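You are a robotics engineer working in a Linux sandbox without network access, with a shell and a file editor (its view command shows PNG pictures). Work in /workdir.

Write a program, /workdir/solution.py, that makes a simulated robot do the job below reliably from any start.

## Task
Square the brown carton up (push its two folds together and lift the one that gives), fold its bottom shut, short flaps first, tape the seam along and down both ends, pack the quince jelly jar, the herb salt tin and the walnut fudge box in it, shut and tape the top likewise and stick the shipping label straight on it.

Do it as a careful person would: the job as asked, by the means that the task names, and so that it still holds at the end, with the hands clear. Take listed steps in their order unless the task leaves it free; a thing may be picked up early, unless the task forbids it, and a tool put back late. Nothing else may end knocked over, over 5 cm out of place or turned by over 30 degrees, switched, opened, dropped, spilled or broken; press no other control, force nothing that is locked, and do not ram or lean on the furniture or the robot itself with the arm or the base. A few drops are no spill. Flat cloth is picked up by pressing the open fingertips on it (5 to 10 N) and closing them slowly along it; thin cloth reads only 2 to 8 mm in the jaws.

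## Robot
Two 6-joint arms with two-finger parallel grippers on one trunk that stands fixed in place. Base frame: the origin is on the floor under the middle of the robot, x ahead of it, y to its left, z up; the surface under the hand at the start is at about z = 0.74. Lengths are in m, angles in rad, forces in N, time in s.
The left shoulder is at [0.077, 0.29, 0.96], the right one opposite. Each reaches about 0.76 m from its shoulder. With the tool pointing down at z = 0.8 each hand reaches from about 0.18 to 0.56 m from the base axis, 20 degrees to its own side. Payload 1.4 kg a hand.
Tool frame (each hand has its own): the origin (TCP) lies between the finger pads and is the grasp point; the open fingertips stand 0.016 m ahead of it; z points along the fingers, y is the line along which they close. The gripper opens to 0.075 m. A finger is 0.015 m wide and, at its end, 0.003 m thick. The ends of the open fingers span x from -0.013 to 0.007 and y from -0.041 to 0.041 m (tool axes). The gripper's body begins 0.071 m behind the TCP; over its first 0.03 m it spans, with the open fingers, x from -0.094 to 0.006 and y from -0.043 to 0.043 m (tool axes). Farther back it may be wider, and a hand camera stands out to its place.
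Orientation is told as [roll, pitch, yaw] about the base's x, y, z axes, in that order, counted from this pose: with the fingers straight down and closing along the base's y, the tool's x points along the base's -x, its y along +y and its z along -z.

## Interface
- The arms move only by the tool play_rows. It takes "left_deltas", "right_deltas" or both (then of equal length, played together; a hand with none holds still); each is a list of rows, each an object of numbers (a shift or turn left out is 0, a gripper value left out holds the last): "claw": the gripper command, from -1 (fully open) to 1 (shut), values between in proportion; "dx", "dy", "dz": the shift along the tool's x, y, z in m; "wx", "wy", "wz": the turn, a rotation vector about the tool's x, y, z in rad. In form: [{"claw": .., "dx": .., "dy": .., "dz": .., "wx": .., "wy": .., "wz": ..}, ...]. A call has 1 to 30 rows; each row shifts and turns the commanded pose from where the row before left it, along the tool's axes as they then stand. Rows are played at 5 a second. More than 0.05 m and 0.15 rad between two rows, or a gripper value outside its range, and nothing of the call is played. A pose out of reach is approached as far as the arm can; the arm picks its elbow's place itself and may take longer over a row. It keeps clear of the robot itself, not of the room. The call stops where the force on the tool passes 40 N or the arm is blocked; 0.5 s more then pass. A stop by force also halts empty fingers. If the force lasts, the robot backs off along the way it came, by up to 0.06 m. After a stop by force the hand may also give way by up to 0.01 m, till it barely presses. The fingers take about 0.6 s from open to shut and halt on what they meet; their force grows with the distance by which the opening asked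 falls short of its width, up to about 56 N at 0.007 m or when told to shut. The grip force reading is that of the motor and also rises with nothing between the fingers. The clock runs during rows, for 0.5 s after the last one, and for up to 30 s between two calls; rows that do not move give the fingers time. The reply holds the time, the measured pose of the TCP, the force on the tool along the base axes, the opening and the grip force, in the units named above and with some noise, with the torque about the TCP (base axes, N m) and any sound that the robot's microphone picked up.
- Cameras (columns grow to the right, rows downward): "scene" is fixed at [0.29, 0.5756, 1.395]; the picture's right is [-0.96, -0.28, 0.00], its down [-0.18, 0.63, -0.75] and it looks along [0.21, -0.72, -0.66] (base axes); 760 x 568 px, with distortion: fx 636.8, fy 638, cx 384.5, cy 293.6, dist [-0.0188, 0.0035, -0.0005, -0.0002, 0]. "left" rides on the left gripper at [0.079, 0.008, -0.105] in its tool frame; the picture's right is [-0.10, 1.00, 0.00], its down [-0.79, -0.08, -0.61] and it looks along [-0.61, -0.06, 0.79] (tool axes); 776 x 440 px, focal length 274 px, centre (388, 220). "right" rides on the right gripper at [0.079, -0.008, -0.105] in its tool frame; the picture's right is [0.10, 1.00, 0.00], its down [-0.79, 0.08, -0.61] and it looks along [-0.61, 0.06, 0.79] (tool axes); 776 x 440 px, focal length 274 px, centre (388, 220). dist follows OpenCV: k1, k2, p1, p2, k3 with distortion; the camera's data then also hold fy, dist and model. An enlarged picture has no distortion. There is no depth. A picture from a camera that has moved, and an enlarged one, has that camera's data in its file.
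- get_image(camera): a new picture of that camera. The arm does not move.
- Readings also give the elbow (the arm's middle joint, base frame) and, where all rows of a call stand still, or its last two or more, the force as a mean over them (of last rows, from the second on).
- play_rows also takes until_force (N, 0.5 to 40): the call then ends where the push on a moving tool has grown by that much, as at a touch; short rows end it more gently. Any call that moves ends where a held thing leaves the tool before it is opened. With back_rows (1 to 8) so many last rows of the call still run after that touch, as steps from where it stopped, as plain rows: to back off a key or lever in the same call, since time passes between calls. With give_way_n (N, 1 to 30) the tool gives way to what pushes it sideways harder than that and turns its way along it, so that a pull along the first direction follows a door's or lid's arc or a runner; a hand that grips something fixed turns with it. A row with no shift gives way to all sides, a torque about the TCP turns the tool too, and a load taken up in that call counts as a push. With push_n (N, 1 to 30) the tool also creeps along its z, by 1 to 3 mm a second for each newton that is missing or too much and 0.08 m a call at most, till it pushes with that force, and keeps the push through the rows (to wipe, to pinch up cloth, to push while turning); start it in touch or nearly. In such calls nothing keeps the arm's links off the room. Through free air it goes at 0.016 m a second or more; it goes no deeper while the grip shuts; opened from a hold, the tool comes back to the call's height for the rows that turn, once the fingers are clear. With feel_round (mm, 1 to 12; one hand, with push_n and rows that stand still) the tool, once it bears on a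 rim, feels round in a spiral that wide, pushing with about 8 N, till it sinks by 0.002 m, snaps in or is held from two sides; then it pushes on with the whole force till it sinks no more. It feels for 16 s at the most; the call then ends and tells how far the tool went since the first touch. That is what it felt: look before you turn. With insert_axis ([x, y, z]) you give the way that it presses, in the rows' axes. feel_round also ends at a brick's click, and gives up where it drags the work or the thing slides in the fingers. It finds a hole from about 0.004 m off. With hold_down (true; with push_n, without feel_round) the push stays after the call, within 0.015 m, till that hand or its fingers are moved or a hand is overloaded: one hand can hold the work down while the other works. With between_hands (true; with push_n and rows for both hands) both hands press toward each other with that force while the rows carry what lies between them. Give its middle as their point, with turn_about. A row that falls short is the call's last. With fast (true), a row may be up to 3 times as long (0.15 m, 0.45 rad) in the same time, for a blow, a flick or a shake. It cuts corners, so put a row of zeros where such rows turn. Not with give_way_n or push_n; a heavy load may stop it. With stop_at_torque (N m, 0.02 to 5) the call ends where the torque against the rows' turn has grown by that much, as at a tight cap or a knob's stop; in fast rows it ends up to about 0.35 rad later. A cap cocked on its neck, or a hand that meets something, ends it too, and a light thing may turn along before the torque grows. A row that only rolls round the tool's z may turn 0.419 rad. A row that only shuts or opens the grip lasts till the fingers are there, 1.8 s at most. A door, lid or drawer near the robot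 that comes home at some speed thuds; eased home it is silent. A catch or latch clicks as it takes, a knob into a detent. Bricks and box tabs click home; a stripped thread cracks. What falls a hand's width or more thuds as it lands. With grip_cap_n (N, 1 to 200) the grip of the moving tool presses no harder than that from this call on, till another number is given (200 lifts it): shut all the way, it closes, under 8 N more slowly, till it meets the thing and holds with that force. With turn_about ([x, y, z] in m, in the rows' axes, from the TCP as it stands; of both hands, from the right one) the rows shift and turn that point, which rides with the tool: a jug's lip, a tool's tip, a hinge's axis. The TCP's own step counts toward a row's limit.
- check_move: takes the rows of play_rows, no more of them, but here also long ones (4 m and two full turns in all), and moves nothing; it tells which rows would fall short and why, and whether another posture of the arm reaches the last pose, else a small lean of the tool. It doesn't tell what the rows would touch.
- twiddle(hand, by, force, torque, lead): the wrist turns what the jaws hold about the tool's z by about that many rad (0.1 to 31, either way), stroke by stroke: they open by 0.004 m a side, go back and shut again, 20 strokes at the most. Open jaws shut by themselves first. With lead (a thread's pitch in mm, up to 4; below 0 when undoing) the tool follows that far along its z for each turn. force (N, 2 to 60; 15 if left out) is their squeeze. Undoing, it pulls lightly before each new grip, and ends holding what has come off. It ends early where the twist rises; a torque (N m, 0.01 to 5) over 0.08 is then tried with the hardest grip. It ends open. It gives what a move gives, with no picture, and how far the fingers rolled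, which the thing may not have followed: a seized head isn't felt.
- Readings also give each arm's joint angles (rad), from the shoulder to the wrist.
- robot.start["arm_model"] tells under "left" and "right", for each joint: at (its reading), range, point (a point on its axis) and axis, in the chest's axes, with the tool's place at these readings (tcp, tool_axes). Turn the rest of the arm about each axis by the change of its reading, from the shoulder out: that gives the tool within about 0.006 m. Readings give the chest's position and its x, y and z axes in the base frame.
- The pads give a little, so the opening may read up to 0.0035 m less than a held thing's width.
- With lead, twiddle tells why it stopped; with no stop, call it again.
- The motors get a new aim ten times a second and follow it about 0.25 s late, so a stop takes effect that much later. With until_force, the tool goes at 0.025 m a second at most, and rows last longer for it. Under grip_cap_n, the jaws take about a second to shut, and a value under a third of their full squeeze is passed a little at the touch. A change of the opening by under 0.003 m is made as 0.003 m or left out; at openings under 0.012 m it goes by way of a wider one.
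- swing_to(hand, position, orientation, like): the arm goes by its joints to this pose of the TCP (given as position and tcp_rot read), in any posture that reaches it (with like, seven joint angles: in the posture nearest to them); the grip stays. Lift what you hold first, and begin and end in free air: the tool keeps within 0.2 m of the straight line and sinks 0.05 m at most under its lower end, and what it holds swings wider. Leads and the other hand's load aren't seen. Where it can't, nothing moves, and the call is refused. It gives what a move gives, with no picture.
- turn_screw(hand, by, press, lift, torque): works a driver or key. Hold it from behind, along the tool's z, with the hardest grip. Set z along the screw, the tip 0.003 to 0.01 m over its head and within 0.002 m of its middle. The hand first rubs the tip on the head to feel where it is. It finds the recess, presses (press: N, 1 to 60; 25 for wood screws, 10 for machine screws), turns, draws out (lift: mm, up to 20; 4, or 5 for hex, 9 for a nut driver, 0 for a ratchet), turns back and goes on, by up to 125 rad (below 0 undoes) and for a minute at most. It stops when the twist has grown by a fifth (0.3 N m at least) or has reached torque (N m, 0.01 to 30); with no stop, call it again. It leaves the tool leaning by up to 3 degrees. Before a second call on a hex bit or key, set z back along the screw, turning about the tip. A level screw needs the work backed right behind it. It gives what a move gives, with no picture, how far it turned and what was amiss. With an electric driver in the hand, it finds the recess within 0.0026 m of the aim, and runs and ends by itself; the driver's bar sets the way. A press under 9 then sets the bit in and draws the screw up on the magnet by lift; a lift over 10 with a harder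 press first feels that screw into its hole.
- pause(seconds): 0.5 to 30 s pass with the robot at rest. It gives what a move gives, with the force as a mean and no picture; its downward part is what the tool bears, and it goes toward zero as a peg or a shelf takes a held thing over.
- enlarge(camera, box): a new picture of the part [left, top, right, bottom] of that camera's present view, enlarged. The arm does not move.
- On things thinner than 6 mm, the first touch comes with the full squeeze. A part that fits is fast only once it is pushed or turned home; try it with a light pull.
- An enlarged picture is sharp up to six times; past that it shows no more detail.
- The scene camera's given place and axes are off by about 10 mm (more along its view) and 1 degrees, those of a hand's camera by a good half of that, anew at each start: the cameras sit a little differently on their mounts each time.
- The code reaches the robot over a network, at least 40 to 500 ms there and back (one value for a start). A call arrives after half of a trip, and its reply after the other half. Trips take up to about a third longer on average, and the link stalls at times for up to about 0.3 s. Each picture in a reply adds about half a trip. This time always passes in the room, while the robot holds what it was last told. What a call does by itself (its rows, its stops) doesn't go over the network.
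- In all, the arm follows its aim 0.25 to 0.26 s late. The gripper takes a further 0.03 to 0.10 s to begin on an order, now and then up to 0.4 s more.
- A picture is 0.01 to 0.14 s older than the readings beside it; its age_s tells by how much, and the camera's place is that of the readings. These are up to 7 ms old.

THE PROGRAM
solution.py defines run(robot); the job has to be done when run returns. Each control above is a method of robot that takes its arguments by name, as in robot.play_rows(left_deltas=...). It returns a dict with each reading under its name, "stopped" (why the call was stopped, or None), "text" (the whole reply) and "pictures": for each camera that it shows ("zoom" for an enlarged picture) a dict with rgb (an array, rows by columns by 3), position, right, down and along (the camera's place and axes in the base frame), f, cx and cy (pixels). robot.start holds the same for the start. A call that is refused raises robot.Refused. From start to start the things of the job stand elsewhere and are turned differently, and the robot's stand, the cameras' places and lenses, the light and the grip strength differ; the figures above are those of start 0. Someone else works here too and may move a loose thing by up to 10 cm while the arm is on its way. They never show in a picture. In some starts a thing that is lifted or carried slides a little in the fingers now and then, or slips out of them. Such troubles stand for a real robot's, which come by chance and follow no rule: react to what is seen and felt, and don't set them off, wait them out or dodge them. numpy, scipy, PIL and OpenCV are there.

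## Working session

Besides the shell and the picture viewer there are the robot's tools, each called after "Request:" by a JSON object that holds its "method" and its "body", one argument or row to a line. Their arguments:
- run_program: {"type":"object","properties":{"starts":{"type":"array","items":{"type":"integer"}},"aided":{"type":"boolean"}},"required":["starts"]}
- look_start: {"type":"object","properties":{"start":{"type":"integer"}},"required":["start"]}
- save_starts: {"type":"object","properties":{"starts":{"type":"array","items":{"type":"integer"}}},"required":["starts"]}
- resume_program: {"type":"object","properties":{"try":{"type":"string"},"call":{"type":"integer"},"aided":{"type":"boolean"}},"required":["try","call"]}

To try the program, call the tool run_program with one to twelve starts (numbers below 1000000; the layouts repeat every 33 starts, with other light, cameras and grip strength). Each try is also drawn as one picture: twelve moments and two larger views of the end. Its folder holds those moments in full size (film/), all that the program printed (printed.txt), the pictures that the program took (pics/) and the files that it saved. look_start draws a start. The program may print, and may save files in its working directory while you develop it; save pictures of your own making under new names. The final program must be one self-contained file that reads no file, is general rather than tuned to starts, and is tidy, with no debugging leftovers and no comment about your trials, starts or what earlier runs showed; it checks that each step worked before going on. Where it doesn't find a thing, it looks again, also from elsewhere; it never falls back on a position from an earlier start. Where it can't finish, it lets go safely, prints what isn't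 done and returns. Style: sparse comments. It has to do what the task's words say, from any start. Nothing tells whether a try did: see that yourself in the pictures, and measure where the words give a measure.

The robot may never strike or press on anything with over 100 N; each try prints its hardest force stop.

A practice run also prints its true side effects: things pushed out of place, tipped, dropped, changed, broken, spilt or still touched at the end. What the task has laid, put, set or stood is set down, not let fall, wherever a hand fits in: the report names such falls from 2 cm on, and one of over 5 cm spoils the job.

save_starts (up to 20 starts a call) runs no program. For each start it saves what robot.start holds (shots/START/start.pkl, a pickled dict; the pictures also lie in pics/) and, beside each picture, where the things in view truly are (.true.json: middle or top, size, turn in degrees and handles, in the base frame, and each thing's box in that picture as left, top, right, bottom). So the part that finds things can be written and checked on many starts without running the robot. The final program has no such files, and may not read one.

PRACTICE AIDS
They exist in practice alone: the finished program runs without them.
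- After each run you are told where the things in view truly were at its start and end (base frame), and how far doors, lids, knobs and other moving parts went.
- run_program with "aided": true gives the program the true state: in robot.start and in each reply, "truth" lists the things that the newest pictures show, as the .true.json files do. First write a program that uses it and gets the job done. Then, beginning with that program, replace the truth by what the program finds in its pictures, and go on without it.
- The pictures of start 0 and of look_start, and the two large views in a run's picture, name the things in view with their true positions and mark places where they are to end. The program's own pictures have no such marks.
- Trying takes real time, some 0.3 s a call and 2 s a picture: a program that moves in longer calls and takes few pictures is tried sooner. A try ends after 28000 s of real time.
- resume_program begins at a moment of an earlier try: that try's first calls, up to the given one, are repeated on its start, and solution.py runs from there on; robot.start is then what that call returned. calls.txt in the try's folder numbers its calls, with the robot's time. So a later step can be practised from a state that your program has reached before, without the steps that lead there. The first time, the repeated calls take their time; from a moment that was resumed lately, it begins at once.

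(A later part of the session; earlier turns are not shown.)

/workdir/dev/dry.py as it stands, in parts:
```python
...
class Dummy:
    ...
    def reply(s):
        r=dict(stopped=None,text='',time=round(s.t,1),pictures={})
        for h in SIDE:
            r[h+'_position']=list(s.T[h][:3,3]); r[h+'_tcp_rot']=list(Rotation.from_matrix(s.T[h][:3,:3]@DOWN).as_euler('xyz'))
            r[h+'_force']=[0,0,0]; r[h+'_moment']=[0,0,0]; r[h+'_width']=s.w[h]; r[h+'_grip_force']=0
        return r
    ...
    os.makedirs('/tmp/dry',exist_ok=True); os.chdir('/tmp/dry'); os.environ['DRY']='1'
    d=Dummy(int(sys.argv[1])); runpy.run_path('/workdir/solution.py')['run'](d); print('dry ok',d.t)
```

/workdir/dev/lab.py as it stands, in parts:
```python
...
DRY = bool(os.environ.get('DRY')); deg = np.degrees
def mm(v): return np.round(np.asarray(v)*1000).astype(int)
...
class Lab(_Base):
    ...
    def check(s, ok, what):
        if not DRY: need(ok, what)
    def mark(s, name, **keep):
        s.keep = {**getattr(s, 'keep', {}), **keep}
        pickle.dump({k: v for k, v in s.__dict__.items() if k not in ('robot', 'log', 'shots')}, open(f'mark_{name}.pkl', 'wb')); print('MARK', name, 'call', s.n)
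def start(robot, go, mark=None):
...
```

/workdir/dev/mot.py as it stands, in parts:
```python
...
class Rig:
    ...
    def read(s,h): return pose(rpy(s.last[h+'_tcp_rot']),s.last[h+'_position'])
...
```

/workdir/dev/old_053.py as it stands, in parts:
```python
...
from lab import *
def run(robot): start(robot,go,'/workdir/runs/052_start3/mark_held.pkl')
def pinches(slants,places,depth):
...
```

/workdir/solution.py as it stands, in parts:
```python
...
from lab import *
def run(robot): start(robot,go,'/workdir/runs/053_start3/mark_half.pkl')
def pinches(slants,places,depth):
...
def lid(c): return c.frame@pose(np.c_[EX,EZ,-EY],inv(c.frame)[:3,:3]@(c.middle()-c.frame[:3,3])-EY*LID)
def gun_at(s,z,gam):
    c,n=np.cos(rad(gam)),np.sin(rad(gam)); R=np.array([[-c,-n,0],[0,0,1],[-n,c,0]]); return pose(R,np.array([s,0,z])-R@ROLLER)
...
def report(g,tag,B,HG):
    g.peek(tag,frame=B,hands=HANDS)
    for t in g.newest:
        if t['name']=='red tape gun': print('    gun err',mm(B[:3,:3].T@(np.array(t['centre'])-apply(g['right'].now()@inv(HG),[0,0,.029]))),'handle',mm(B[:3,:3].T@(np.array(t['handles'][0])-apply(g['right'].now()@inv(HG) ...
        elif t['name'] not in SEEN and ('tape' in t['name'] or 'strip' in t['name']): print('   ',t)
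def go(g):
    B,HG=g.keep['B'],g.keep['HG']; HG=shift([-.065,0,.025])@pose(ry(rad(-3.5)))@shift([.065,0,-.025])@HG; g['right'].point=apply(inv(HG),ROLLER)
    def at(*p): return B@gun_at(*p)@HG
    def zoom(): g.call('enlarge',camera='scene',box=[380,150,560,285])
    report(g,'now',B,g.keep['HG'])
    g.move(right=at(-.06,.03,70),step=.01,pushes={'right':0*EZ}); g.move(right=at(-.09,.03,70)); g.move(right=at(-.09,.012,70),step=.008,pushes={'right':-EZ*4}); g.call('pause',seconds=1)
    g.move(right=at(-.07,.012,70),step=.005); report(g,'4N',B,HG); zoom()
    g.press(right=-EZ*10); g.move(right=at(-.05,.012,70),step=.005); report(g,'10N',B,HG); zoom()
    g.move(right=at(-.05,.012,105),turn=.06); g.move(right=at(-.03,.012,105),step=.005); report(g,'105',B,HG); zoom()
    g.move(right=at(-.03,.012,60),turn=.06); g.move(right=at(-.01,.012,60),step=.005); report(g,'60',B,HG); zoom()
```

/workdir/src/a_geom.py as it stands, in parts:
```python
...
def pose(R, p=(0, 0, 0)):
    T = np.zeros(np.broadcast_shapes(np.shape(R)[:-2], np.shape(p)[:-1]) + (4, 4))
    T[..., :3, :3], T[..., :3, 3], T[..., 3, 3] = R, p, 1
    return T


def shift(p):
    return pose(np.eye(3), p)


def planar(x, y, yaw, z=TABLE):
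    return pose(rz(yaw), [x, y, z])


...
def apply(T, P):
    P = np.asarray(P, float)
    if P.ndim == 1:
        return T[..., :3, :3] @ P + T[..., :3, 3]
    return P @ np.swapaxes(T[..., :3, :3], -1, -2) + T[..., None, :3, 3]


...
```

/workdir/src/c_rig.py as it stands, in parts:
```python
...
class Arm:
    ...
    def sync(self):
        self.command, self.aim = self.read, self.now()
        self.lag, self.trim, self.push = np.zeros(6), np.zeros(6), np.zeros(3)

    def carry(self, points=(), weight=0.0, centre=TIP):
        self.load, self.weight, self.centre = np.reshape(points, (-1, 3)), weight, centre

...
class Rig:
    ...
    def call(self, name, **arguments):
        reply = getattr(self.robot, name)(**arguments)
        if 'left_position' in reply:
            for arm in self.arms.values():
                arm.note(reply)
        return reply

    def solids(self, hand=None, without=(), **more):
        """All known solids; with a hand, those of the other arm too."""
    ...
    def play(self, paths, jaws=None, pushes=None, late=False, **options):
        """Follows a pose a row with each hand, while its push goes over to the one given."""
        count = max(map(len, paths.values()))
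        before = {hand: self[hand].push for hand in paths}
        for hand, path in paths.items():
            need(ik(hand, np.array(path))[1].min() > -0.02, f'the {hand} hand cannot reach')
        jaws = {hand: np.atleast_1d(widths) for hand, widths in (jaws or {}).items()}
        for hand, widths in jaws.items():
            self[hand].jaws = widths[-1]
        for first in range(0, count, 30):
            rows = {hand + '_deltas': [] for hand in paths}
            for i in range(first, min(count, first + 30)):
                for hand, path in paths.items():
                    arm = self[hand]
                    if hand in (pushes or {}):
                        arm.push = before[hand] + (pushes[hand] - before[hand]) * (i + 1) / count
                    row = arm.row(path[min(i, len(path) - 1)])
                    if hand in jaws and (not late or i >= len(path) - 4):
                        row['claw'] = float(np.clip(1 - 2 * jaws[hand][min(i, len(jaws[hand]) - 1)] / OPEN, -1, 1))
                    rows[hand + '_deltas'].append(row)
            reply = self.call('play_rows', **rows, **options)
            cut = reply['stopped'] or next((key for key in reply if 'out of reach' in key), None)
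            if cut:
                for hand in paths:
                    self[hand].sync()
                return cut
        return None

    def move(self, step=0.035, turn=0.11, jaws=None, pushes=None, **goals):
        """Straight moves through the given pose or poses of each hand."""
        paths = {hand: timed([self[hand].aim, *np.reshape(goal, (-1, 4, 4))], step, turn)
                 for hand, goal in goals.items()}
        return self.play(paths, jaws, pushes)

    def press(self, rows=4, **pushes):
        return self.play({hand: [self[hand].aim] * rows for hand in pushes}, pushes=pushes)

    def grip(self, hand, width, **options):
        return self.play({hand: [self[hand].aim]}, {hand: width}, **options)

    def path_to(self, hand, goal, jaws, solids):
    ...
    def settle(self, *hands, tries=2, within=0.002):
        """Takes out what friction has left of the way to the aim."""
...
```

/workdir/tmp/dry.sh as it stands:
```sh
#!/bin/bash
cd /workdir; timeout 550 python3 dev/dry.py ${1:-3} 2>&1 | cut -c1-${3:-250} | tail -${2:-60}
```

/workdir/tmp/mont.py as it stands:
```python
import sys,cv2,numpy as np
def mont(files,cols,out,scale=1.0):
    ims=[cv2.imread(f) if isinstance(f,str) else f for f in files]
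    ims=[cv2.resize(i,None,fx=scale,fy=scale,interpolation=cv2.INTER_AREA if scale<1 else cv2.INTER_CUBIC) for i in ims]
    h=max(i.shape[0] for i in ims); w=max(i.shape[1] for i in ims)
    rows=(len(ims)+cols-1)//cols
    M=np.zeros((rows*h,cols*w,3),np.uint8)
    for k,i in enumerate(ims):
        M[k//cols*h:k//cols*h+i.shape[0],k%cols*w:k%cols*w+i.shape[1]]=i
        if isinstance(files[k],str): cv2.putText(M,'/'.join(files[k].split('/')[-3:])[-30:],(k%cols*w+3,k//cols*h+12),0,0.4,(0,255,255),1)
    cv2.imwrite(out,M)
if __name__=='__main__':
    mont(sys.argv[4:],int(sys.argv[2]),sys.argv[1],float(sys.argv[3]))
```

```bash
cd /workdir; python - <<'E'
s=open('solution.py').read()
s=s.replace("mark_half","mark_ready")
i=s.index("def go(g):")
s=s[:i]+'''def go(g):
    B,HG=g.keep['B'],g.keep['HG']; HG=shift([-.065,0,.025])@pose(ry(rad(-6)))@shift([.065,0,-.025])@HG; g['right'].point=apply(inv(HG),ROLLER); X=B[:3,0]
    def at(*p): return B@gun_at(*p)@HG
    def zoom(): g.call('enlarge',camera='scene',box=[440,160,640,310])
    g.move(right=at(-E-.02,-.06,76),step=.01); g.settle('right'); report(g,'now',B,HG)
    g.move(right=at(-E,-.06,76),step=.006,pushes={'right':X*2}); report(g,'2N',B,HG)
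    g.press(right=X*4); g.call('pause',seconds=.6); g.press(right=X*6); report(g,'6N',B,HG); zoom()
    g.move(right=at(-E,-.04,76),step=.005); report(g,'up',B,HG); zoom()
    g.move(right=at(-E,-.04,90),turn=.06); g.move(right=at(-E,-.02,90),step=.005); report(g,'up90',B,HG); zoom()
    g.move(right=at(-E,-.003,76),step=.005); report(g,'up76',B,HG); g.mark('edge',HG=HG)
    g.move(right=[at(-.1085-.012*np.cos(a),.012*np.sin(a),76) for a in (.5,1,1.57)]+[at(-.095,.012,74)],step=.005,pushes={'right':-EZ*5+X*2}); report(g,'corner',B,HG); zoom()
    g.move(right=at(-.06,.012,68),step=.01); report(g,'top',B,HG); zoom(); g.mark('half')
'''
open('solution.py','w').write(s)
E
bash tmp/dry.sh 3 20
```

```text
    gun err [-93   0  21] handle [-74  10  13] 97 [0.858, 1.19]
  CLOSE 142 {'r:left': 0}
[142 12s] up mid=[ 439 -180  866] x=[-0.62  0.78  0.  ] y=[-0.  0. -1.] wall=87.8 bb=90 fb=90 lb=90 rb=90 ft=2 l:[101  -1 -91] e=[ 62   0 -91] r:[-33  -8 -31] e=[88 -8  9]
    gun err [-86   9 -10] handle [-69  17 -17] 97 [0.858, 1.19]
  CLOSE 144 {'r:left': 0}
  CLOSE 145 {'r:left': 0}
[145 16s] up90 mid=[ 439 -180  866] x=[-0.62  0.78  0.  ] y=[-0.  0. -1.] wall=87.8 bb=90 fb=90 lb=90 rb=90 ft=2 l:[101  -1 -91] e=[ 62   0 -91] r:[-14   3   3] e=[106   3  23]
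    gun err [-62   3 -23] handle [-15  14 -32] 97 [0.858, 1.19]
  CLOSE 147 {'r:left': 0, 'r:(left, bottom)': 2}
[147 19s] up76 mid=[ 439 -180  866] x=[-0.62  0.78  0.  ] y=[-0.  0. -1.] wall=87.8 bb=90 fb=90 lb=90 rb=90 ft=2 l:[101  -1 -91] e=[ 62   0 -91] r:[-40 -11   8] e=[ 80 -11  11]
    gun err [-84   8 -50] handle [-71  14 -56] 97 [0.858, 1.19]
MARK edge call 147
  CLOSE 148 {'r:(front, bottom)': 0, 'r:(back, bottom)': 2, 'r:left': 0, 'r:(left, bottom)': 1}
[148 22s] corner mid=[ 439 -180  866] x=[-0.62  0.78  0.  ] y=[-0.  0. -1.] wall=87.8 bb=90 fb=90 lb=90 rb=90 ft=2 l:[101  -1 -91] e=[ 62   0 -91] r:[-59   9   1] e=[ 36   9 -11]
    gun err [-81  -4 -46] handle [-78   9 -49] 97 [0.858, 1.19]
  CLOSE 150 {'r:(front, bottom)': 0, 'r:(back, bottom)': 2, 'r:(left, bottom)': 3}
[150 25s] top mid=[ 439 -180  866] x=[-0.62  0.78  0.  ] y=[-0.  0. -1.] wall=87.8 bb=90 fb=90 lb=90 rb=90 ft=2 l:[101  -1 -91] e=[ 62   0 -91] r:[-27   8  -2] e=[ 33   8 -14]
    gun err [-130   -4  -46] handle [-136    9  -44] 97 [0.858, 1.19]
MARK half call 151
dry ok 24.599999999999994
```

Request:
{"method": "resume_program", "body": {
  "try": "053_start3",
  "call": 133,
  "aided": true
}}

```text
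start 3: the program ran to its end; ended at 259 s after 26 calls; force stops 0; side effects: parcel back bottom is still touched; parcel front bottom is still touched; picture: runs/055_start3/film.png
truly, at the start (base frame, m): brown carton middle [0.445, -0.167, 0.742], turned -90.0 degrees; quince jelly jar middle [0.446, 0.01, 0.777], turned -90.0 degrees; brown carton inside top [0.398, -0.167, 0.816], turned -90.0 degrees; herb salt tin middle [0.446, 0.11, 0.77], turned -90.0 degrees; walnut fudge box middle [0.317, 0.093, 0.758], turned 64.0 degrees; shipping label middle [0.559, 0.05, 0.815], turned -90.0 degrees; brown carton left bottom flap middle [0.359, -0.135, 0.748], turned to 0.0 degrees (shut 90.0, open 0.0); brown carton front bottom flap middle [0.355, -0.167, 0.742], turned to 0.0 degrees (shut 90.0, open 0.0); brown carton left wall middle [0.445, -0.135, 0.748], turned to 2.0 degrees (shut 90.0, open 0.0); brown carton back bottom flap middle [0.355, -0.312, 0.751], turned to 0.0 degrees (shut 90.0, open 0.0); brown carton right bottom flap middle [0.359, -0.345, 0.744], turned to -0.0 degrees (shut 90.0, open 0.0); brown carton back wall middle [0.445, -0.312, 0.751], turned to 178.0 degrees (shut 90.0, open 0.0); brown carton left top flap middle [0.532, -0.135, 0.748], turned to 0.0 degrees (shut 90.0, open 0.0); brown carton front top flap middle [0.536, -0.167, 0.742], turned to 0.0 degrees (shut 90.0, open 0.0); brown carton right wall middle [0.445, -0.345, 0.744], turned to 2.0 degrees (shut 90.0, open 0.0); label stand middle [0.589, 0.05, 0.777], turned -90.0 degrees
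truly, at the end (base frame, m): brown carton middle [0.498, -0.135, 0.866], turned 129.0 degrees; quince jelly jar middle [0.446, 0.01, 0.777], turned -90.0 degrees; brown carton inside top [0.44, -0.181, 0.914], turned 129.0 degrees; herb salt tin middle [0.446, 0.11, 0.77], turned -90.0 degrees; walnut fudge box middle [0.317, 0.093, 0.758], turned 64.0 degrees; shipping label middle [0.559, 0.05, 0.815], turned -90.0 degrees; brown carton right bottom flap middle [0.393, -0.126, 0.916], turned to 89.2 degrees (shut 90.0, open 0.0); brown carton back bottom flap middle [0.406, -0.201, 0.929], turned to 74.8 degrees (shut 90.0, open 0.0); brown carton front bottom flap middle [0.47, -0.157, 0.929], turned to 75.1 degrees (shut 90.0, open 0.0); brown carton left bottom flap middle [0.483, -0.233, 0.916], turned to 89.2 degrees (shut 90.0, open 0.0); brown carton back wall middle [0.378, -0.224, 0.866], turned to 92.2 degrees (shut 90.0, open 0.0); brown carton left wall middle [0.505, -0.263, 0.866], turned to 87.8 degrees (shut 90.0, open 0.0); brown carton back top flap middle [0.379, -0.224, 0.776], turned to 0.5 degrees (shut 90.0, open 0.0); brown carton front top flap middle [0.497, -0.135, 0.776], turned to 1.1 degrees (shut 90.0, open 0.0); brown carton left top flap middle [0.504, -0.262, 0.78], turned to 1.0 degrees (shut 90.0, open 0.0); label stand middle [0.589, 0.05, 0.777], turned -90.0 degrees
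truly, parts that move: brown carton left bottom flap turns from 90 (shut) to 0 (open) degrees: 0 at the start, 0 to 136.1 on the way, 89.2 at the end; brown carton front bottom flap turns from 90 (shut) to 0 (open) degrees: 0 at the start, -16.5 to 90.1 on the way, 75.1 at the end; brown carton left wall turns from 90 (shut) to 0 (open) degrees: 2 at the start, 2 to 133.9 on the way, 87.8 at the end; brown carton back bottom flap turns from 90 (shut) to 0 (open) degrees: 0 at the start, -17.8 to 90.3 on the way, 74.8 at the end; brown carton right bottom flap turns from 90 (shut) to 0 (open) degrees: -0 at the start, -0 to 133.8 on the way, 89.2 at the end; brown carton back wall turns from 90 (shut) to 0 (open) degrees: 178 at the start, 46.1 to 178 on the way, 92.2 at the end; brown carton left top flap turns from 90 (shut) to 0 (open) degrees: 0 at the start, -1.4 to 1 on the way, 1 at the end; brown carton front top flap turns from 90 (shut) to 0 (open) degrees: 0 at the start, 0 to 2.7 on the way, 1.1 at the end
[137 233s] now mid=[ 438 -180  866] x=[-0.63  0.78 -0.  ] y=[ 0. -0. -1.] wall=87.8 bb=79 fb=79 lb=89 rb=90 l:[25  0 11] e=[-14   1  11] r:[-146    7  -60] e=[-5  7  0]
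[139 236s] 2N mid=[ 438 -180  866] x=[-0.63  0.78 -0.  ] y=[ 0. -0. -1.] wall=87.8 bb=79 fb=79 lb=89 rb=90 l:[25  0 12] e=[-15   1  12] r:[-102   -2  -54] e=[19 -2  6]
[143 240s] 6N mid=[ 438 -180  866] x=[-0.63  0.78  0.  ] y=[-0.  0. -1.] wall=87.8 bb=78 fb=78 lb=89 rb=90 l:[24  0 13] e=[-15   2  13] r:[-35   6 -65] e=[86  6 -5]
[146 243s] up mid=[ 438 -180  866] x=[-0.63  0.78  0.  ] y=[-0.  0. -1.] wall=87.8 bb=77 fb=77 lb=89 rb=90 l:[24  0 13] e=[-16   1  13] r:[-37  -1 -41] e=[84 -1 -1]
[150 248s] up90 mid=[ 438 -180  866] x=[-0.63  0.78  0.  ] y=[-0.  0. -1.] wall=87.8 bb=76 fb=76 lb=89 rb=90 l:[24  0 14] e=[-16   2  14] r:[-17   5   0] e=[103   5  20]
[153 252s] up76 mid=[ 438 -180  866] x=[-0.63  0.78  0.  ] y=[-0.  0. -1.] wall=87.8 bb=76 fb=76 lb=89 rb=90 l:[23  0 15] e=[-16   1  15] r:[-36  -4   2] e=[85 -4  5]
MARK edge call 153
[155 255s] corner mid=[ 438 -180  866] x=[-0.63  0.78  0.  ] y=[-0.  0. -1.] wall=87.8 bb=75 fb=75 lb=89 rb=90 l:[23  0 15] e=[-16   1  15] r:[-53  13  -5] e=[ 42  13 -17]
[158 259s] top mid=[ 438 -180  866] x=[-0.63  0.78  0.  ] y=[-0.  0. -1.] wall=87.8 bb=75 fb=75 lb=89 rb=89 l:[23  1 16] e=[-16   2  16] r:[-26  14  -6] e=[ 34  14 -18]
MARK half call 159
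```

View /workdir/runs/055_start3/film.png

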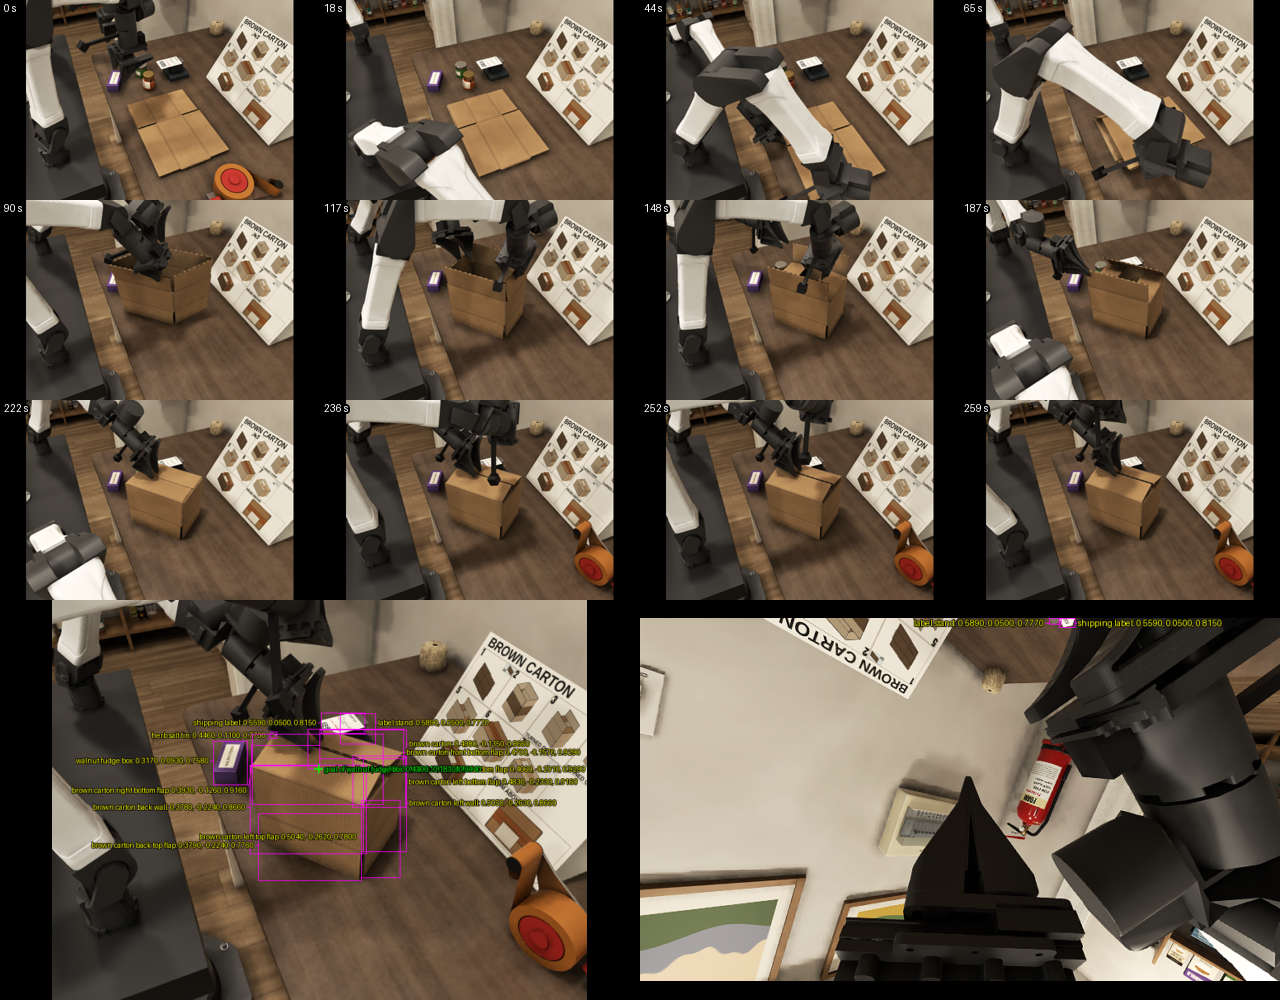

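```bash
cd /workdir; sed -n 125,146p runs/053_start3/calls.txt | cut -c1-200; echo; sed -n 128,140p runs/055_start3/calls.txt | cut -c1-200
```

```text
125 213.2 s play_rows
126 213.4 s get_image
127 215.7 s play_rows
128 215.9 s get_image
129 217.9 s play_rows
130 219.2 s play_rows
131 221.6 s play_rows
132 228.5 s play_rows
133 228.7 s get_image
134 230.9 s play_rows
135 231.2 s get_image
136 233.6 s play_rows
137 233.8 s get_image
138 236.8 s play_rows
139 237.0 s get_image
140 239.8 s play_rows
141 240.1 s get_image
142 240.4 s enlarge
143 242.0 s play_rows
144 243.6 s play_rows
145 243.8 s get_image

128 215.9 s get_image
129 217.9 s play_rows
130 219.2 s play_rows
131 221.6 s play_rows
132 229.0 s play_rows
133 229.2 s get_image
134 231.1 s play_rows
135 232.2 s play_rows
136 233.3 s play_rows
137 233.5 s get_image
138 235.6 s play_rows
139 235.8 s get_image
140 237.4 s play_rows
```

```bash
cd /workdir; ls runs/055_start3 runs/055_start3/film runs/055_start3/pics | head -60; diff <(head -133 runs/053_start3/calls.txt) <(head -133 runs/055_start3/calls.txt) | head -20;  diff <(head -142 runs/053_start3/calls.txt) <(head -142 runs/054_start3/calls.txt) | head
```

```text
runs/055_start3:
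calls.txt
film
film.png
mark_edge.pkl
mark_half.pkl
pics
printed.txt
solution.py

runs/055_start3/film:
00_0s.png
01_18s.png
02_44s.png
03_65s.png
04_90s.png
05_117s.png
06_148s.png
07_187s.png
08_222s.png
09_236s.png
10_252s.png
11_259s.png

runs/055_start3/pics:
161_scene.json
161_scene.png
165_scene.json
165_scene.png
167_scene.json
167_scene.png
171_scene.json
171_scene.png
172_zoom.json
172_zoom.png
174_scene.json
174_scene.png
175_zoom.json
175_zoom.png
178_scene.json
178_scene.png
179_zoom.json
179_zoom.png
181_scene.json
181_scene.png
183_scene.json
183_scene.png
184_zoom.json
184_zoom.png
186_scene.json
186_scene.png
187_zoom.json
187_zoom.png
132,133c132,133
< 132 228.5 s play_rows
< 133 228.7 s get_image
---
> 132 229.0 s play_rows
> 133 229.2 s get_image
```

```bash
cd /workdir; python - <<'E'
s=open('solution.py').read()
s=s.replace("def go(g):\n","def go(g):\n    print(g.robot.start.get('text','')[:900]); g.n=132; g.check(g.robot.start['right_width']>.015,'gun lost')\n")
open('solution.py','w').write(s)
E
```

```text
(no output)
```

Request:
{"method": "resume_program", "body": {
  "try": "053_start3",
  "call": 132,
  "aided": true
}}

```text
start 3: the program ran to its end; ended at 229 s after 0 calls; force stops 0; side effects: parcel back bottom is still touched; parcel front bottom is still touched; picture: runs/056_start3/film.png
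truly, at the start (base frame, m): brown carton middle [0.445, -0.167, 0.742], turned -90.0 degrees; quince jelly jar middle [0.446, 0.01, 0.777], turned -90.0 degrees; brown carton inside top [0.398, -0.167, 0.816], turned -90.0 degrees; herb salt tin middle [0.446, 0.11, 0.77], turned -90.0 degrees; walnut fudge box middle [0.317, 0.093, 0.758], turned 64.0 degrees; shipping label middle [0.559, 0.05, 0.815], turned -90.0 degrees; brown carton left bottom flap middle [0.359, -0.135, 0.748], turned to 0.0 degrees (shut 90.0, open 0.0); brown carton front bottom flap middle [0.355, -0.167, 0.742], turned to 0.0 degrees (shut 90.0, open 0.0); brown carton left wall middle [0.445, -0.135, 0.748], turned to 2.0 degrees (shut 90.0, open 0.0); brown carton back bottom flap middle [0.355, -0.312, 0.751], turned to 0.0 degrees (shut 90.0, open 0.0); brown carton right bottom flap middle [0.359, -0.345, 0.744], turned to -0.0 degrees (shut 90.0, open 0.0); brown carton back wall middle [0.445, -0.312, 0.751], turned to 178.0 degrees (shut 90.0, open 0.0); brown carton left top flap middle [0.532, -0.135, 0.748], turned to 0.0 degrees (shut 90.0, open 0.0); brown carton front top flap middle [0.536, -0.167, 0.742], turned to 0.0 degrees (shut 90.0, open 0.0); brown carton right wall middle [0.445, -0.345, 0.744], turned to 2.0 degrees (shut 90.0, open 0.0); label stand middle [0.589, 0.05, 0.777], turned -90.0 degrees
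truly, at the end (base frame, m): brown carton middle [0.498, -0.135, 0.866], turned 129.0 degrees; quince jelly jar middle [0.446, 0.01, 0.777], turned -90.0 degrees; brown carton inside top [0.44, -0.181, 0.914], turned 129.0 degrees; herb salt tin middle [0.446, 0.11, 0.77], turned -90.0 degrees; walnut fudge box middle [0.317, 0.093, 0.758], turned 64.0 degrees; shipping label middle [0.559, 0.05, 0.815], turned -90.0 degrees; brown carton back bottom flap middle [0.407, -0.201, 0.925], turned to 81.0 degrees (shut 90.0, open 0.0); brown carton front bottom flap middle [0.469, -0.158, 0.925], turned to 80.9 degrees (shut 90.0, open 0.0); brown carton left bottom flap middle [0.483, -0.233, 0.916], turned to 89.4 degrees (shut 90.0, open 0.0); brown carton back wall middle [0.378, -0.224, 0.866], turned to 92.2 degrees (shut 90.0, open 0.0); brown carton left wall middle [0.505, -0.263, 0.866], turned to 87.8 degrees (shut 90.0, open 0.0); brown carton back top flap middle [0.379, -0.224, 0.776], turned to 0.5 degrees (shut 90.0, open 0.0); brown carton front top flap middle [0.497, -0.135, 0.776], turned to 1.1 degrees (shut 90.0, open 0.0); brown carton left top flap middle [0.504, -0.262, 0.78], turned to 1.0 degrees (shut 90.0, open 0.0); label stand middle [0.589, 0.05, 0.777], turned -90.0 degrees; carton leaflet middle [0.805, -0.24, 0.873], turned -90.0 degrees
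truly, parts that move: brown carton left bottom flap turns from 90 (shut) to 0 (open) degrees: 0 at the start, 0 to 136.1 on the way, 89.4 at the end; brown carton front bottom flap turns from 90 (shut) to 0 (open) degrees: 0 at the start, -16.5 to 90.1 on the way, 80.9 at the end; brown carton left wall turns from 90 (shut) to 0 (open) degrees: 2 at the start, 2 to 133.9 on the way, 87.8 at the end; brown carton back bottom flap turns from 90 (shut) to 0 (open) degrees: 0 at the start, -17.8 to 90.3 on the way, 81 at the end; brown carton right bottom flap turns from 90 (shut) to 0 (open) degrees: -0 at the start, -0 to 133.8 on the way, 89.5 at the end; brown carton back wall turns from 90 (shut) to 0 (open) degrees: 178 at the start, 46.1 to 178 on the way, 92.2 at the end; brown carton left top flap turns from 90 (shut) to 0 (open) degrees: 0 at the start, -1.4 to 1 on the way, 1 at the end; brown carton front top flap turns from 90 (shut) to 0 (open) degrees: 0 at the start, 0 to 2.7 on the way, 1.1 at the end
time: 229.0
left_position: [0.4158, -0.1491, 0.9439]
left_tcp_rot: [-0.016, -0.934, -0.911]
left_force: [0.0, 0.2, 1.7]
left_moment: [0.02, 0.03, 0.02]
left_width: 0.0339
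left_grip_force: 0.5
left_joint angles: [0.894, 0.565, 0.0, 1.489, 0.154, 1.541, -0.01]
left_elbow: [0.161, 0.1741, 1.1828]
right_position: [0.5302, -0.2797, 1.1254]
right_tcp_rot: [-0.812, -1.213, 1.403]
right_force: [0.0, -0.5, -0.4]
right_moment: [0.0, 0.0, 0.02]
right_width: 0.0
right_grip_force: 37.8
right_joint angles: [-0.147, -0.01, 0.0, 1.799, 0.098, 0.89, -0.468]
right_elbow: [0.0771, -0.3022, 1.2241]
right joints allow a turn about the tool's z of: [2.443, -1.571]
chest position: [-0.0001, -0.0001, 0.9601]
chest axes: [[1.0, 0.0, 0.0001], [0.0, 1.0, 0.0], [-0.0001, 0.0, 1.0]]
heard: thud
stopped in row 30 (right hand): the held thing left the tool; the commanded pose is now the measured one
FAILED gun lost
```

```bash
cd /workdir; ls runs/056_start3/film runs/053_start3/film runs/054_start3/film; python tmp/mont.py tmp/a.png 2 0.8 $(ls runs/056_start3/film/* | tail -2) runs/053_start3/pics/$(ls runs/053_start3/pics | grep scene.png | head -1) runs/055_start3/pics/165_scene.png
```

```text
runs/053_start3/film:
00_166s.png
01_177s.png
02_187s.png
03_209s.png
04_216s.png
05_228s.png
06_229s.png
07_231s.png
08_234s.png
09_240s.png
10_244s.png
11_244s.png

runs/054_start3/film:
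00_216s.png
01_228s.png
02_228s.png
03_241s.png
04_250s.png
05_250s.png
06_254s.png
07_254s.png
08_260s.png
09_266s.png
10_266s.png
11_267s.png

runs/056_start3/film:
00_0s.png
01_18s.png
02_32s.png
03_50s.png
04_65s.png
05_90s.png
06_102s.png
07_123s.png
08_148s.png
09_177s.png
10_199s.png
11_229s.png
```

View /workdir/tmp/a.png

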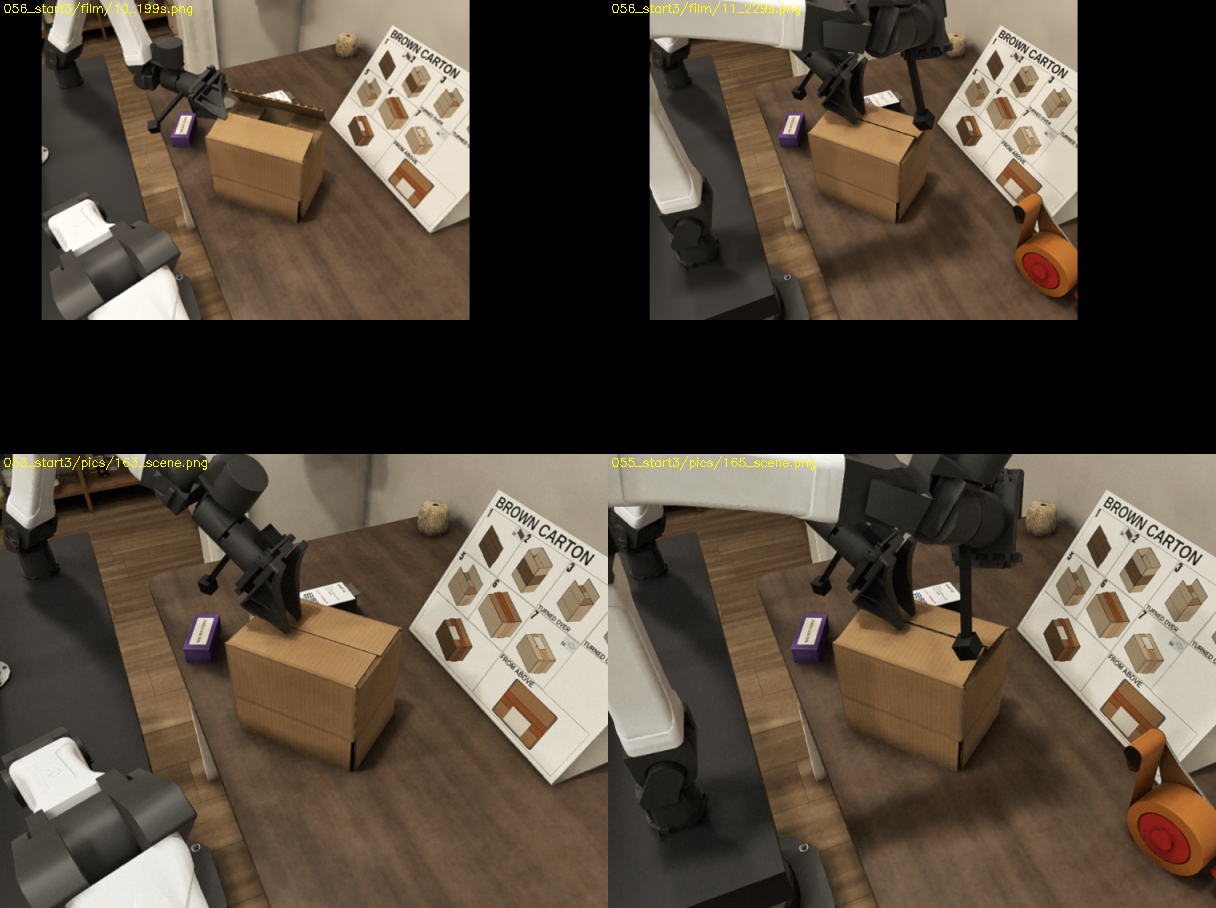

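```bash
cd /workdir
python - <<'E'
s=open('src/c_rig.py').read()
s=s.replace("""                for hand in paths:
                    self[hand].sync()
                return cut""","""                for hand in HANDS if reply['stopped'] else paths:
                    self[hand].sync()
                return cut""")
open('src/c_rig.py','w').write(s)
s=open('solution.py').read()
s=s.replace("mark_ready","mark_half").replace("print(g.robot.start.get('text','')[:900]); g.n=132; g.check(g.robot.start['right_width']>.015,'gun lost')","g.call('pause',seconds=.5); g.check(g['right'].width>.015,'gun lost')")
s=s.replace("    g.move(right=at(-E-.02,-.06,76),step=.01);","    g.move(right=at(-.06,.035,70),step=.01,pushes={'right':0*EZ}); g.move(right=[at(-E-.025,.035,76),at(-E-.025,-.06,76)],step=.02)\n    g.move(right=at(-E-.02,-.06,76),step=.01);")
open('solution.py','w').write(s)
E
```

```text
(no output)
```

Request:
{"method": "resume_program", "body": {
  "try": "053_start3",
  "call": 142,
  "aided": true
}}

```text
start 3: the program ran to its end; ended at 242 s after 1 calls; force stops 0; side effects: parcel back bottom is still touched; parcel front bottom is still touched; picture: runs/057_start3/film.png
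truly, at the start (base frame, m): brown carton middle [0.445, -0.167, 0.742], turned -90.0 degrees; quince jelly jar middle [0.446, 0.01, 0.777], turned -90.0 degrees; brown carton inside top [0.398, -0.167, 0.816], turned -90.0 degrees; herb salt tin middle [0.446, 0.11, 0.77], turned -90.0 degrees; walnut fudge box middle [0.317, 0.093, 0.758], turned 64.0 degrees; shipping label middle [0.559, 0.05, 0.815], turned -90.0 degrees; brown carton left bottom flap middle [0.359, -0.135, 0.748], turned to 0.0 degrees (shut 90.0, open 0.0); brown carton front bottom flap middle [0.355, -0.167, 0.742], turned to 0.0 degrees (shut 90.0, open 0.0); brown carton left wall middle [0.445, -0.135, 0.748], turned to 2.0 degrees (shut 90.0, open 0.0); brown carton back bottom flap middle [0.355, -0.312, 0.751], turned to 0.0 degrees (shut 90.0, open 0.0); brown carton right bottom flap middle [0.359, -0.345, 0.744], turned to -0.0 degrees (shut 90.0, open 0.0); brown carton back wall middle [0.445, -0.312, 0.751], turned to 178.0 degrees (shut 90.0, open 0.0); brown carton left top flap middle [0.532, -0.135, 0.748], turned to 0.0 degrees (shut 90.0, open 0.0); brown carton front top flap middle [0.536, -0.167, 0.742], turned to 0.0 degrees (shut 90.0, open 0.0); brown carton right wall middle [0.445, -0.345, 0.744], turned to 2.0 degrees (shut 90.0, open 0.0); label stand middle [0.589, 0.05, 0.777], turned -90.0 degrees
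truly, at the end (base frame, m): brown carton middle [0.498, -0.135, 0.866], turned 129.0 degrees; quince jelly jar middle [0.446, 0.01, 0.777], turned -90.0 degrees; brown carton inside top [0.44, -0.181, 0.914], turned 129.0 degrees; herb salt tin middle [0.446, 0.11, 0.77], turned -90.0 degrees; walnut fudge box middle [0.317, 0.093, 0.758], turned 64.0 degrees; shipping label middle [0.559, 0.05, 0.815], turned -90.0 degrees; brown carton back bottom flap middle [0.407, -0.201, 0.928], turned to 77.3 degrees (shut 90.0, open 0.0); brown carton front bottom flap middle [0.47, -0.158, 0.928], turned to 77.3 degrees (shut 90.0, open 0.0); brown carton left bottom flap middle [0.483, -0.233, 0.916], turned to 89.3 degrees (shut 90.0, open 0.0); brown carton back wall middle [0.378, -0.224, 0.866], turned to 92.2 degrees (shut 90.0, open 0.0); brown carton left wall middle [0.505, -0.263, 0.866], turned to 87.8 degrees (shut 90.0, open 0.0); brown carton back top flap middle [0.379, -0.224, 0.776], turned to 0.5 degrees (shut 90.0, open 0.0); brown carton front top flap middle [0.497, -0.135, 0.776], turned to 1.1 degrees (shut 90.0, open 0.0); brown carton left top flap middle [0.504, -0.262, 0.78], turned to 1.0 degrees (shut 90.0, open 0.0); label stand middle [0.589, 0.05, 0.777], turned -90.0 degrees; carton leaflet middle [0.805, -0.24, 0.873], turned -90.0 degrees
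truly, parts that move: brown carton left bottom flap turns from 90 (shut) to 0 (open) degrees: 0 at the start, 0 to 136.1 on the way, 89.3 at the end; brown carton front bottom flap turns from 90 (shut) to 0 (open) degrees: 0 at the start, -16.5 to 90.1 on the way, 77.3 at the end; brown carton left wall turns from 90 (shut) to 0 (open) degrees: 2 at the start, 2 to 133.9 on the way, 87.8 at the end; brown carton back bottom flap turns from 90 (shut) to 0 (open) degrees: 0 at the start, -17.8 to 90.3 on the way, 77.3 at the end; brown carton right bottom flap turns from 90 (shut) to 0 (open) degrees: -0 at the start, -0 to 133.8 on the way, 89.3 at the end; brown carton back wall turns from 90 (shut) to 0 (open) degrees: 178 at the start, 46.1 to 178 on the way, 92.2 at the end; brown carton left top flap turns from 90 (shut) to 0 (open) degrees: 0 at the start, -1.4 to 1 on the way, 1 at the end; brown carton front top flap turns from 90 (shut) to 0 (open) degrees: 0 at the start, 0 to 2.7 on the way, 1.1 at the end
FAILED gun lost
```

```bash
cd /workdir; python - <<'E'
s=open('solution.py').read()
s=s.replace("runs/053_start3/mark_half","runs/052_start3/mark_held")
i=s.index("def go(g):")
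s=s[:i]+'''def gun_true(g,tag,HG):
    if DRY: return
    g.call('get_image',camera='right')
    for t in g.newest:
        if t['name']=='red tape gun':
            G=g['right'].now()@inv(HG); print('  ',tag,g.t,'in hand: centre',mm(apply(inv(G),t['centre'])),'handle',mm(apply(inv(G),t['handles'][0])),t.get('tilt'),t.get('yaw'),t['foot_top_z'],g['right'].width)
def go(g):
    c=g.carton; B=lid(c); HG=shift([.015,0,0])@g.keep['HG']; G1=planar(.348,-.669,rad(27)); R=g['right']; X=B[:3,0]
    g.move(right=shift(EZ*.07)@G1@HG); g.move(right=G1@HG,step=.02); g.settle('right'); gun_true(g,'open',HG); g.grip('right',0); print(R.width); del g.things['gun']
    HG=inv(G1)@R.now(); gun_true(g,'shut',HG); R.carry(apply(inv(HG),GUN),4.5,apply(inv(HG),[.02,0,.029])); R.point=apply(inv(HG),ROLLER)
    g.move(right=shift(EZ*.06)@G1@HG,step=.02); gun_true(g,'lifted',HG)
    def at(*p): return B@gun_at(*p)@HG
    path=g.path_to('right',at(-E-.03,-.06,76),0,g.solids('right'))
    for part in np.array_split(path,4):
        cut=g.play({'right':list(part)}); gun_true(g,'way',HG); g.check(not cut,'cut')
    g.settle('right'); report(g,'before',B,HG); g.mark('ready',HG=HG,B=B)
'''
open('solution.py','w').write(s)
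E
bash tmp/dry.sh 3 20
```

```text
  CLOSE 133 {'r:gun handle': 0}
0.0
[140 19s] before mid=[ 439 -180  866] x=[-0.62  0.78  0.  ] y=[-0.  0. -1.] wall=87.8 bb=90 fb=90 lb=90 rb=90 ft=2 l:[101  -1 -91] e=[ 62   0 -91] r:[-149   -1  -60] e=[ 2 -1  0]
    gun err [-163  376 -241] handle [-201  471 -328] 0 [0.74, 0.798]
MARK ready call 140
dry ok 19.000000000000004
```

Request:
{"method": "resume_program", "body": {
  "try": "052_start3",
  "call": 128,
  "aided": true
}}

```text
start 3: the program ran to its end; ended at 234 s after 16 calls; force stops 0; side effects: parcel back bottom is still touched; parcel front bottom is still touched; parcel gun is still touched; picture: runs/058_start3/film.png
truly, at the start (base frame, m): brown carton middle [0.445, -0.167, 0.742], turned -90.0 degrees; quince jelly jar middle [0.446, 0.01, 0.777], turned -90.0 degrees; brown carton inside top [0.398, -0.167, 0.816], turned -90.0 degrees; herb salt tin middle [0.446, 0.11, 0.77], turned -90.0 degrees; walnut fudge box middle [0.317, 0.093, 0.758], turned 64.0 degrees; shipping label middle [0.559, 0.05, 0.815], turned -90.0 degrees; brown carton left bottom flap middle [0.359, -0.135, 0.748], turned to 0.0 degrees (shut 90.0, open 0.0); brown carton front bottom flap middle [0.355, -0.167, 0.742], turned to 0.0 degrees (shut 90.0, open 0.0); brown carton left wall middle [0.445, -0.135, 0.748], turned to 2.0 degrees (shut 90.0, open 0.0); brown carton back bottom flap middle [0.355, -0.312, 0.751], turned to 0.0 degrees (shut 90.0, open 0.0); brown carton right bottom flap middle [0.359, -0.345, 0.744], turned to -0.0 degrees (shut 90.0, open 0.0); brown carton back wall middle [0.445, -0.312, 0.751], turned to 178.0 degrees (shut 90.0, open 0.0); brown carton left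 top flap middle [0.532, -0.135, 0.748], turned to 0.0 degrees (shut 90.0, open 0.0); brown carton front top flap middle [0.536, -0.167, 0.742], turned to 0.0 degrees (shut 90.0, open 0.0); brown carton right wall middle [0.445, -0.345, 0.744], turned to 2.0 degrees (shut 90.0, open 0.0); label stand middle [0.589, 0.05, 0.777], turned -90.0 degrees
truly, at the end (base frame, m): brown carton middle [0.499, -0.136, 0.866], turned 129.0 degrees; quince jelly jar middle [0.446, 0.01, 0.777], turned -90.0 degrees; brown carton inside top [0.44, -0.182, 0.914], turned 129.0 degrees; herb salt tin middle [0.446, 0.11, 0.77], turned -90.0 degrees; walnut fudge box middle [0.317, 0.093, 0.758], turned 64.0 degrees; shipping label middle [0.559, 0.05, 0.815], turned -90.0 degrees; brown carton back bottom flap middle [0.408, -0.201, 0.919], turned to 90.3 degrees (shut 90.0, open 0.0); brown carton front bottom flap middle [0.47, -0.159, 0.92], turned to 90.1 degrees (shut 90.0, open 0.0); red tape gun middle [0.536, -0.311, 1.009], turned -42.0 degrees; brown carton back wall middle [0.379, -0.224, 0.866], turned to 92.2 degrees (shut 90.0, open 0.0); brown carton left bottom flap middle [0.483, -0.234, 0.916], turned to 90.0 degrees (shut 90.0, open 0.0); brown carton left wall middle [0.505, -0.264, 0.866], turned to 87.8 degrees (shut 90.0, open 0.0); brown carton back top flap middle [0.379, -0.224, 0.776], turned to 0.5 degrees (shut 90.0, open 0.0); brown carton front top flap middle [0.498, -0.137, 0.776], turned to 1.1 degrees (shut 90.0, open 0.0); brown carton left top flap middle [0.506, -0.265, 0.78], turned to -1.3 degrees (shut 90.0, open 0.0); label stand middle [0.589, 0.05, 0.777], turned -90.0 degrees
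truly, parts that move: brown carton left bottom flap turns from 90 (shut) to 0 (open) degrees: 0 at the start, 0 to 136.1 on the way, 90 at the end; brown carton front bottom flap turns from 90 (shut) to 0 (open) degrees: 0 at the start, -16.5 to 90.1 on the way, 90.1 at the end; brown carton left wall turns from 90 (shut) to 0 (open) degrees: 2 at the start, 2 to 133.9 on the way, 87.8 at the end; brown carton back bottom flap turns from 90 (shut) to 0 (open) degrees: 0 at the start, -17.8 to 90.3 on the way, 90.3 at the end; brown carton right bottom flap turns from 90 (shut) to 0 (open) degrees: -0 at the start, -0 to 133.8 on the way, 90 at the end; brown carton back wall turns from 90 (shut) to 0 (open) degrees: 178 at the start, 46.1 to 178 on the way, 92.2 at the end; brown carton left top flap turns from 90 (shut) to 0 (open) degrees: 0 at the start, -1.4 to 0 on the way, -1.3 at the end; brown carton front top flap turns from 90 (shut) to 0 (open) degrees: 0 at the start, 0 to 2.7 on the way, 1.1 at the end
   open 219.2 in hand: centre [ 0  1 29] handle [-94 -17  29] 0 27.0 [0.74, 0.798] 0.055
0.0218
   shut 220.8 in hand: centre [ 1  2 29] handle [-94 -14  29] 0 26.0 [0.74, 0.798] 0.0218
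   lifted 223.1 in hand: centre [-2  1 26] handle [-95 -15  28] 1 26.0 [0.786, 0.85] 0.0218
   way 225.8 in hand: centre [ 1  3 30] handle [-93 -14  33] 32 67.0 [0.796, 0.964] 0.0218
   way 228.4 in hand: centre [ 2  1 34] handle [-91 -16  39] 65 100.0 [0.786, 1.089] 0.0218
   way 230.8 in hand: centre [ 0 -1 35] handle [-93 -19  39] 90 105.0 [0.848, 1.176] 0.0218
   way 233.3 in hand: centre [ 1 -4 36] handle [-92 -21  39] 92 -42.0 [0.844, 1.173] 0.0218
[144 233s] before mid=[ 439 -180  866] x=[-0.62  0.78  0.  ] y=[ 0.  0. -1.] wall=87.8 bb=90 fb=90 lb=90 rb=90 l:[37  1 -4] e=[-2  2 -4] r:[-150   -1  -60] e=[ 1 -1  0]
    gun err [ 3  6 -1] handle [ 4 10 -2] 92 [0.844, 1.173]
MARK ready call 144
```

```bash
cd /workdir
cp solution.py dev/old_058.py; python - <<'E'
s=open('solution.py').read()
s=s.replace("runs/052_start3/mark_held","runs/058_start3/mark_ready")
i=s.index("def go(g):")
s=s[:i]+'''def go(g):
    g.call('pause',seconds=.5); g.check(g['right'].width>.015,'gun lost')
    B,HG=g.keep['B'],g.keep['HG']; HG=shift([0,0,-.004])@HG; g['right'].point=apply(inv(HG),ROLLER); X=B[:3,0]
    def at(*p): return B@gun_at(*p)@HG
    def zoom(): g.call('enlarge',camera='scene',box=[440,160,640,310])
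    g.move(right=at(-E,-.06,76),step=.008,pushes={'right':X*2}); report(g,'2N',B,HG)
    g.press(right=X*4); g.call('pause',seconds=.6); g.press(right=X*6); report(g,'6N',B,HG); zoom()
    g.move(right=at(-E,-.04,76),step=.005); report(g,'up',B,HG); zoom()
    g.move(right=at(-E,-.04,90),turn=.06); g.move(right=at(-E,-.02,90),step=.005); report(g,'up90',B,HG); zoom()
    g.move(right=at(-E,-.003,76),step=.005); report(g,'up76',B,HG); g.mark('edge',HG=HG)
    g.move(right=[at(-.1085-.012*np.cos(a),.012*np.sin(a),76) for a in (.5,1,1.57)]+[at(-.095,.012,74)],step=.005,pushes={'right':-EZ*5+X*2}); report(g,'corner',B,HG); zoom()
    g.move(right=at(-.06,.012,68),step=.01); report(g,'top',B,HG); zoom(); g.mark('half')
'''
open('solution.py','w').write(s)
E
bash tmp/dry.sh 3 3
```

```text
    gun err [-126    2  -63] handle [-134    6  -60] 92 [0.844, 1.173]
MARK half call 160
dry ok 20.999999999999996
```

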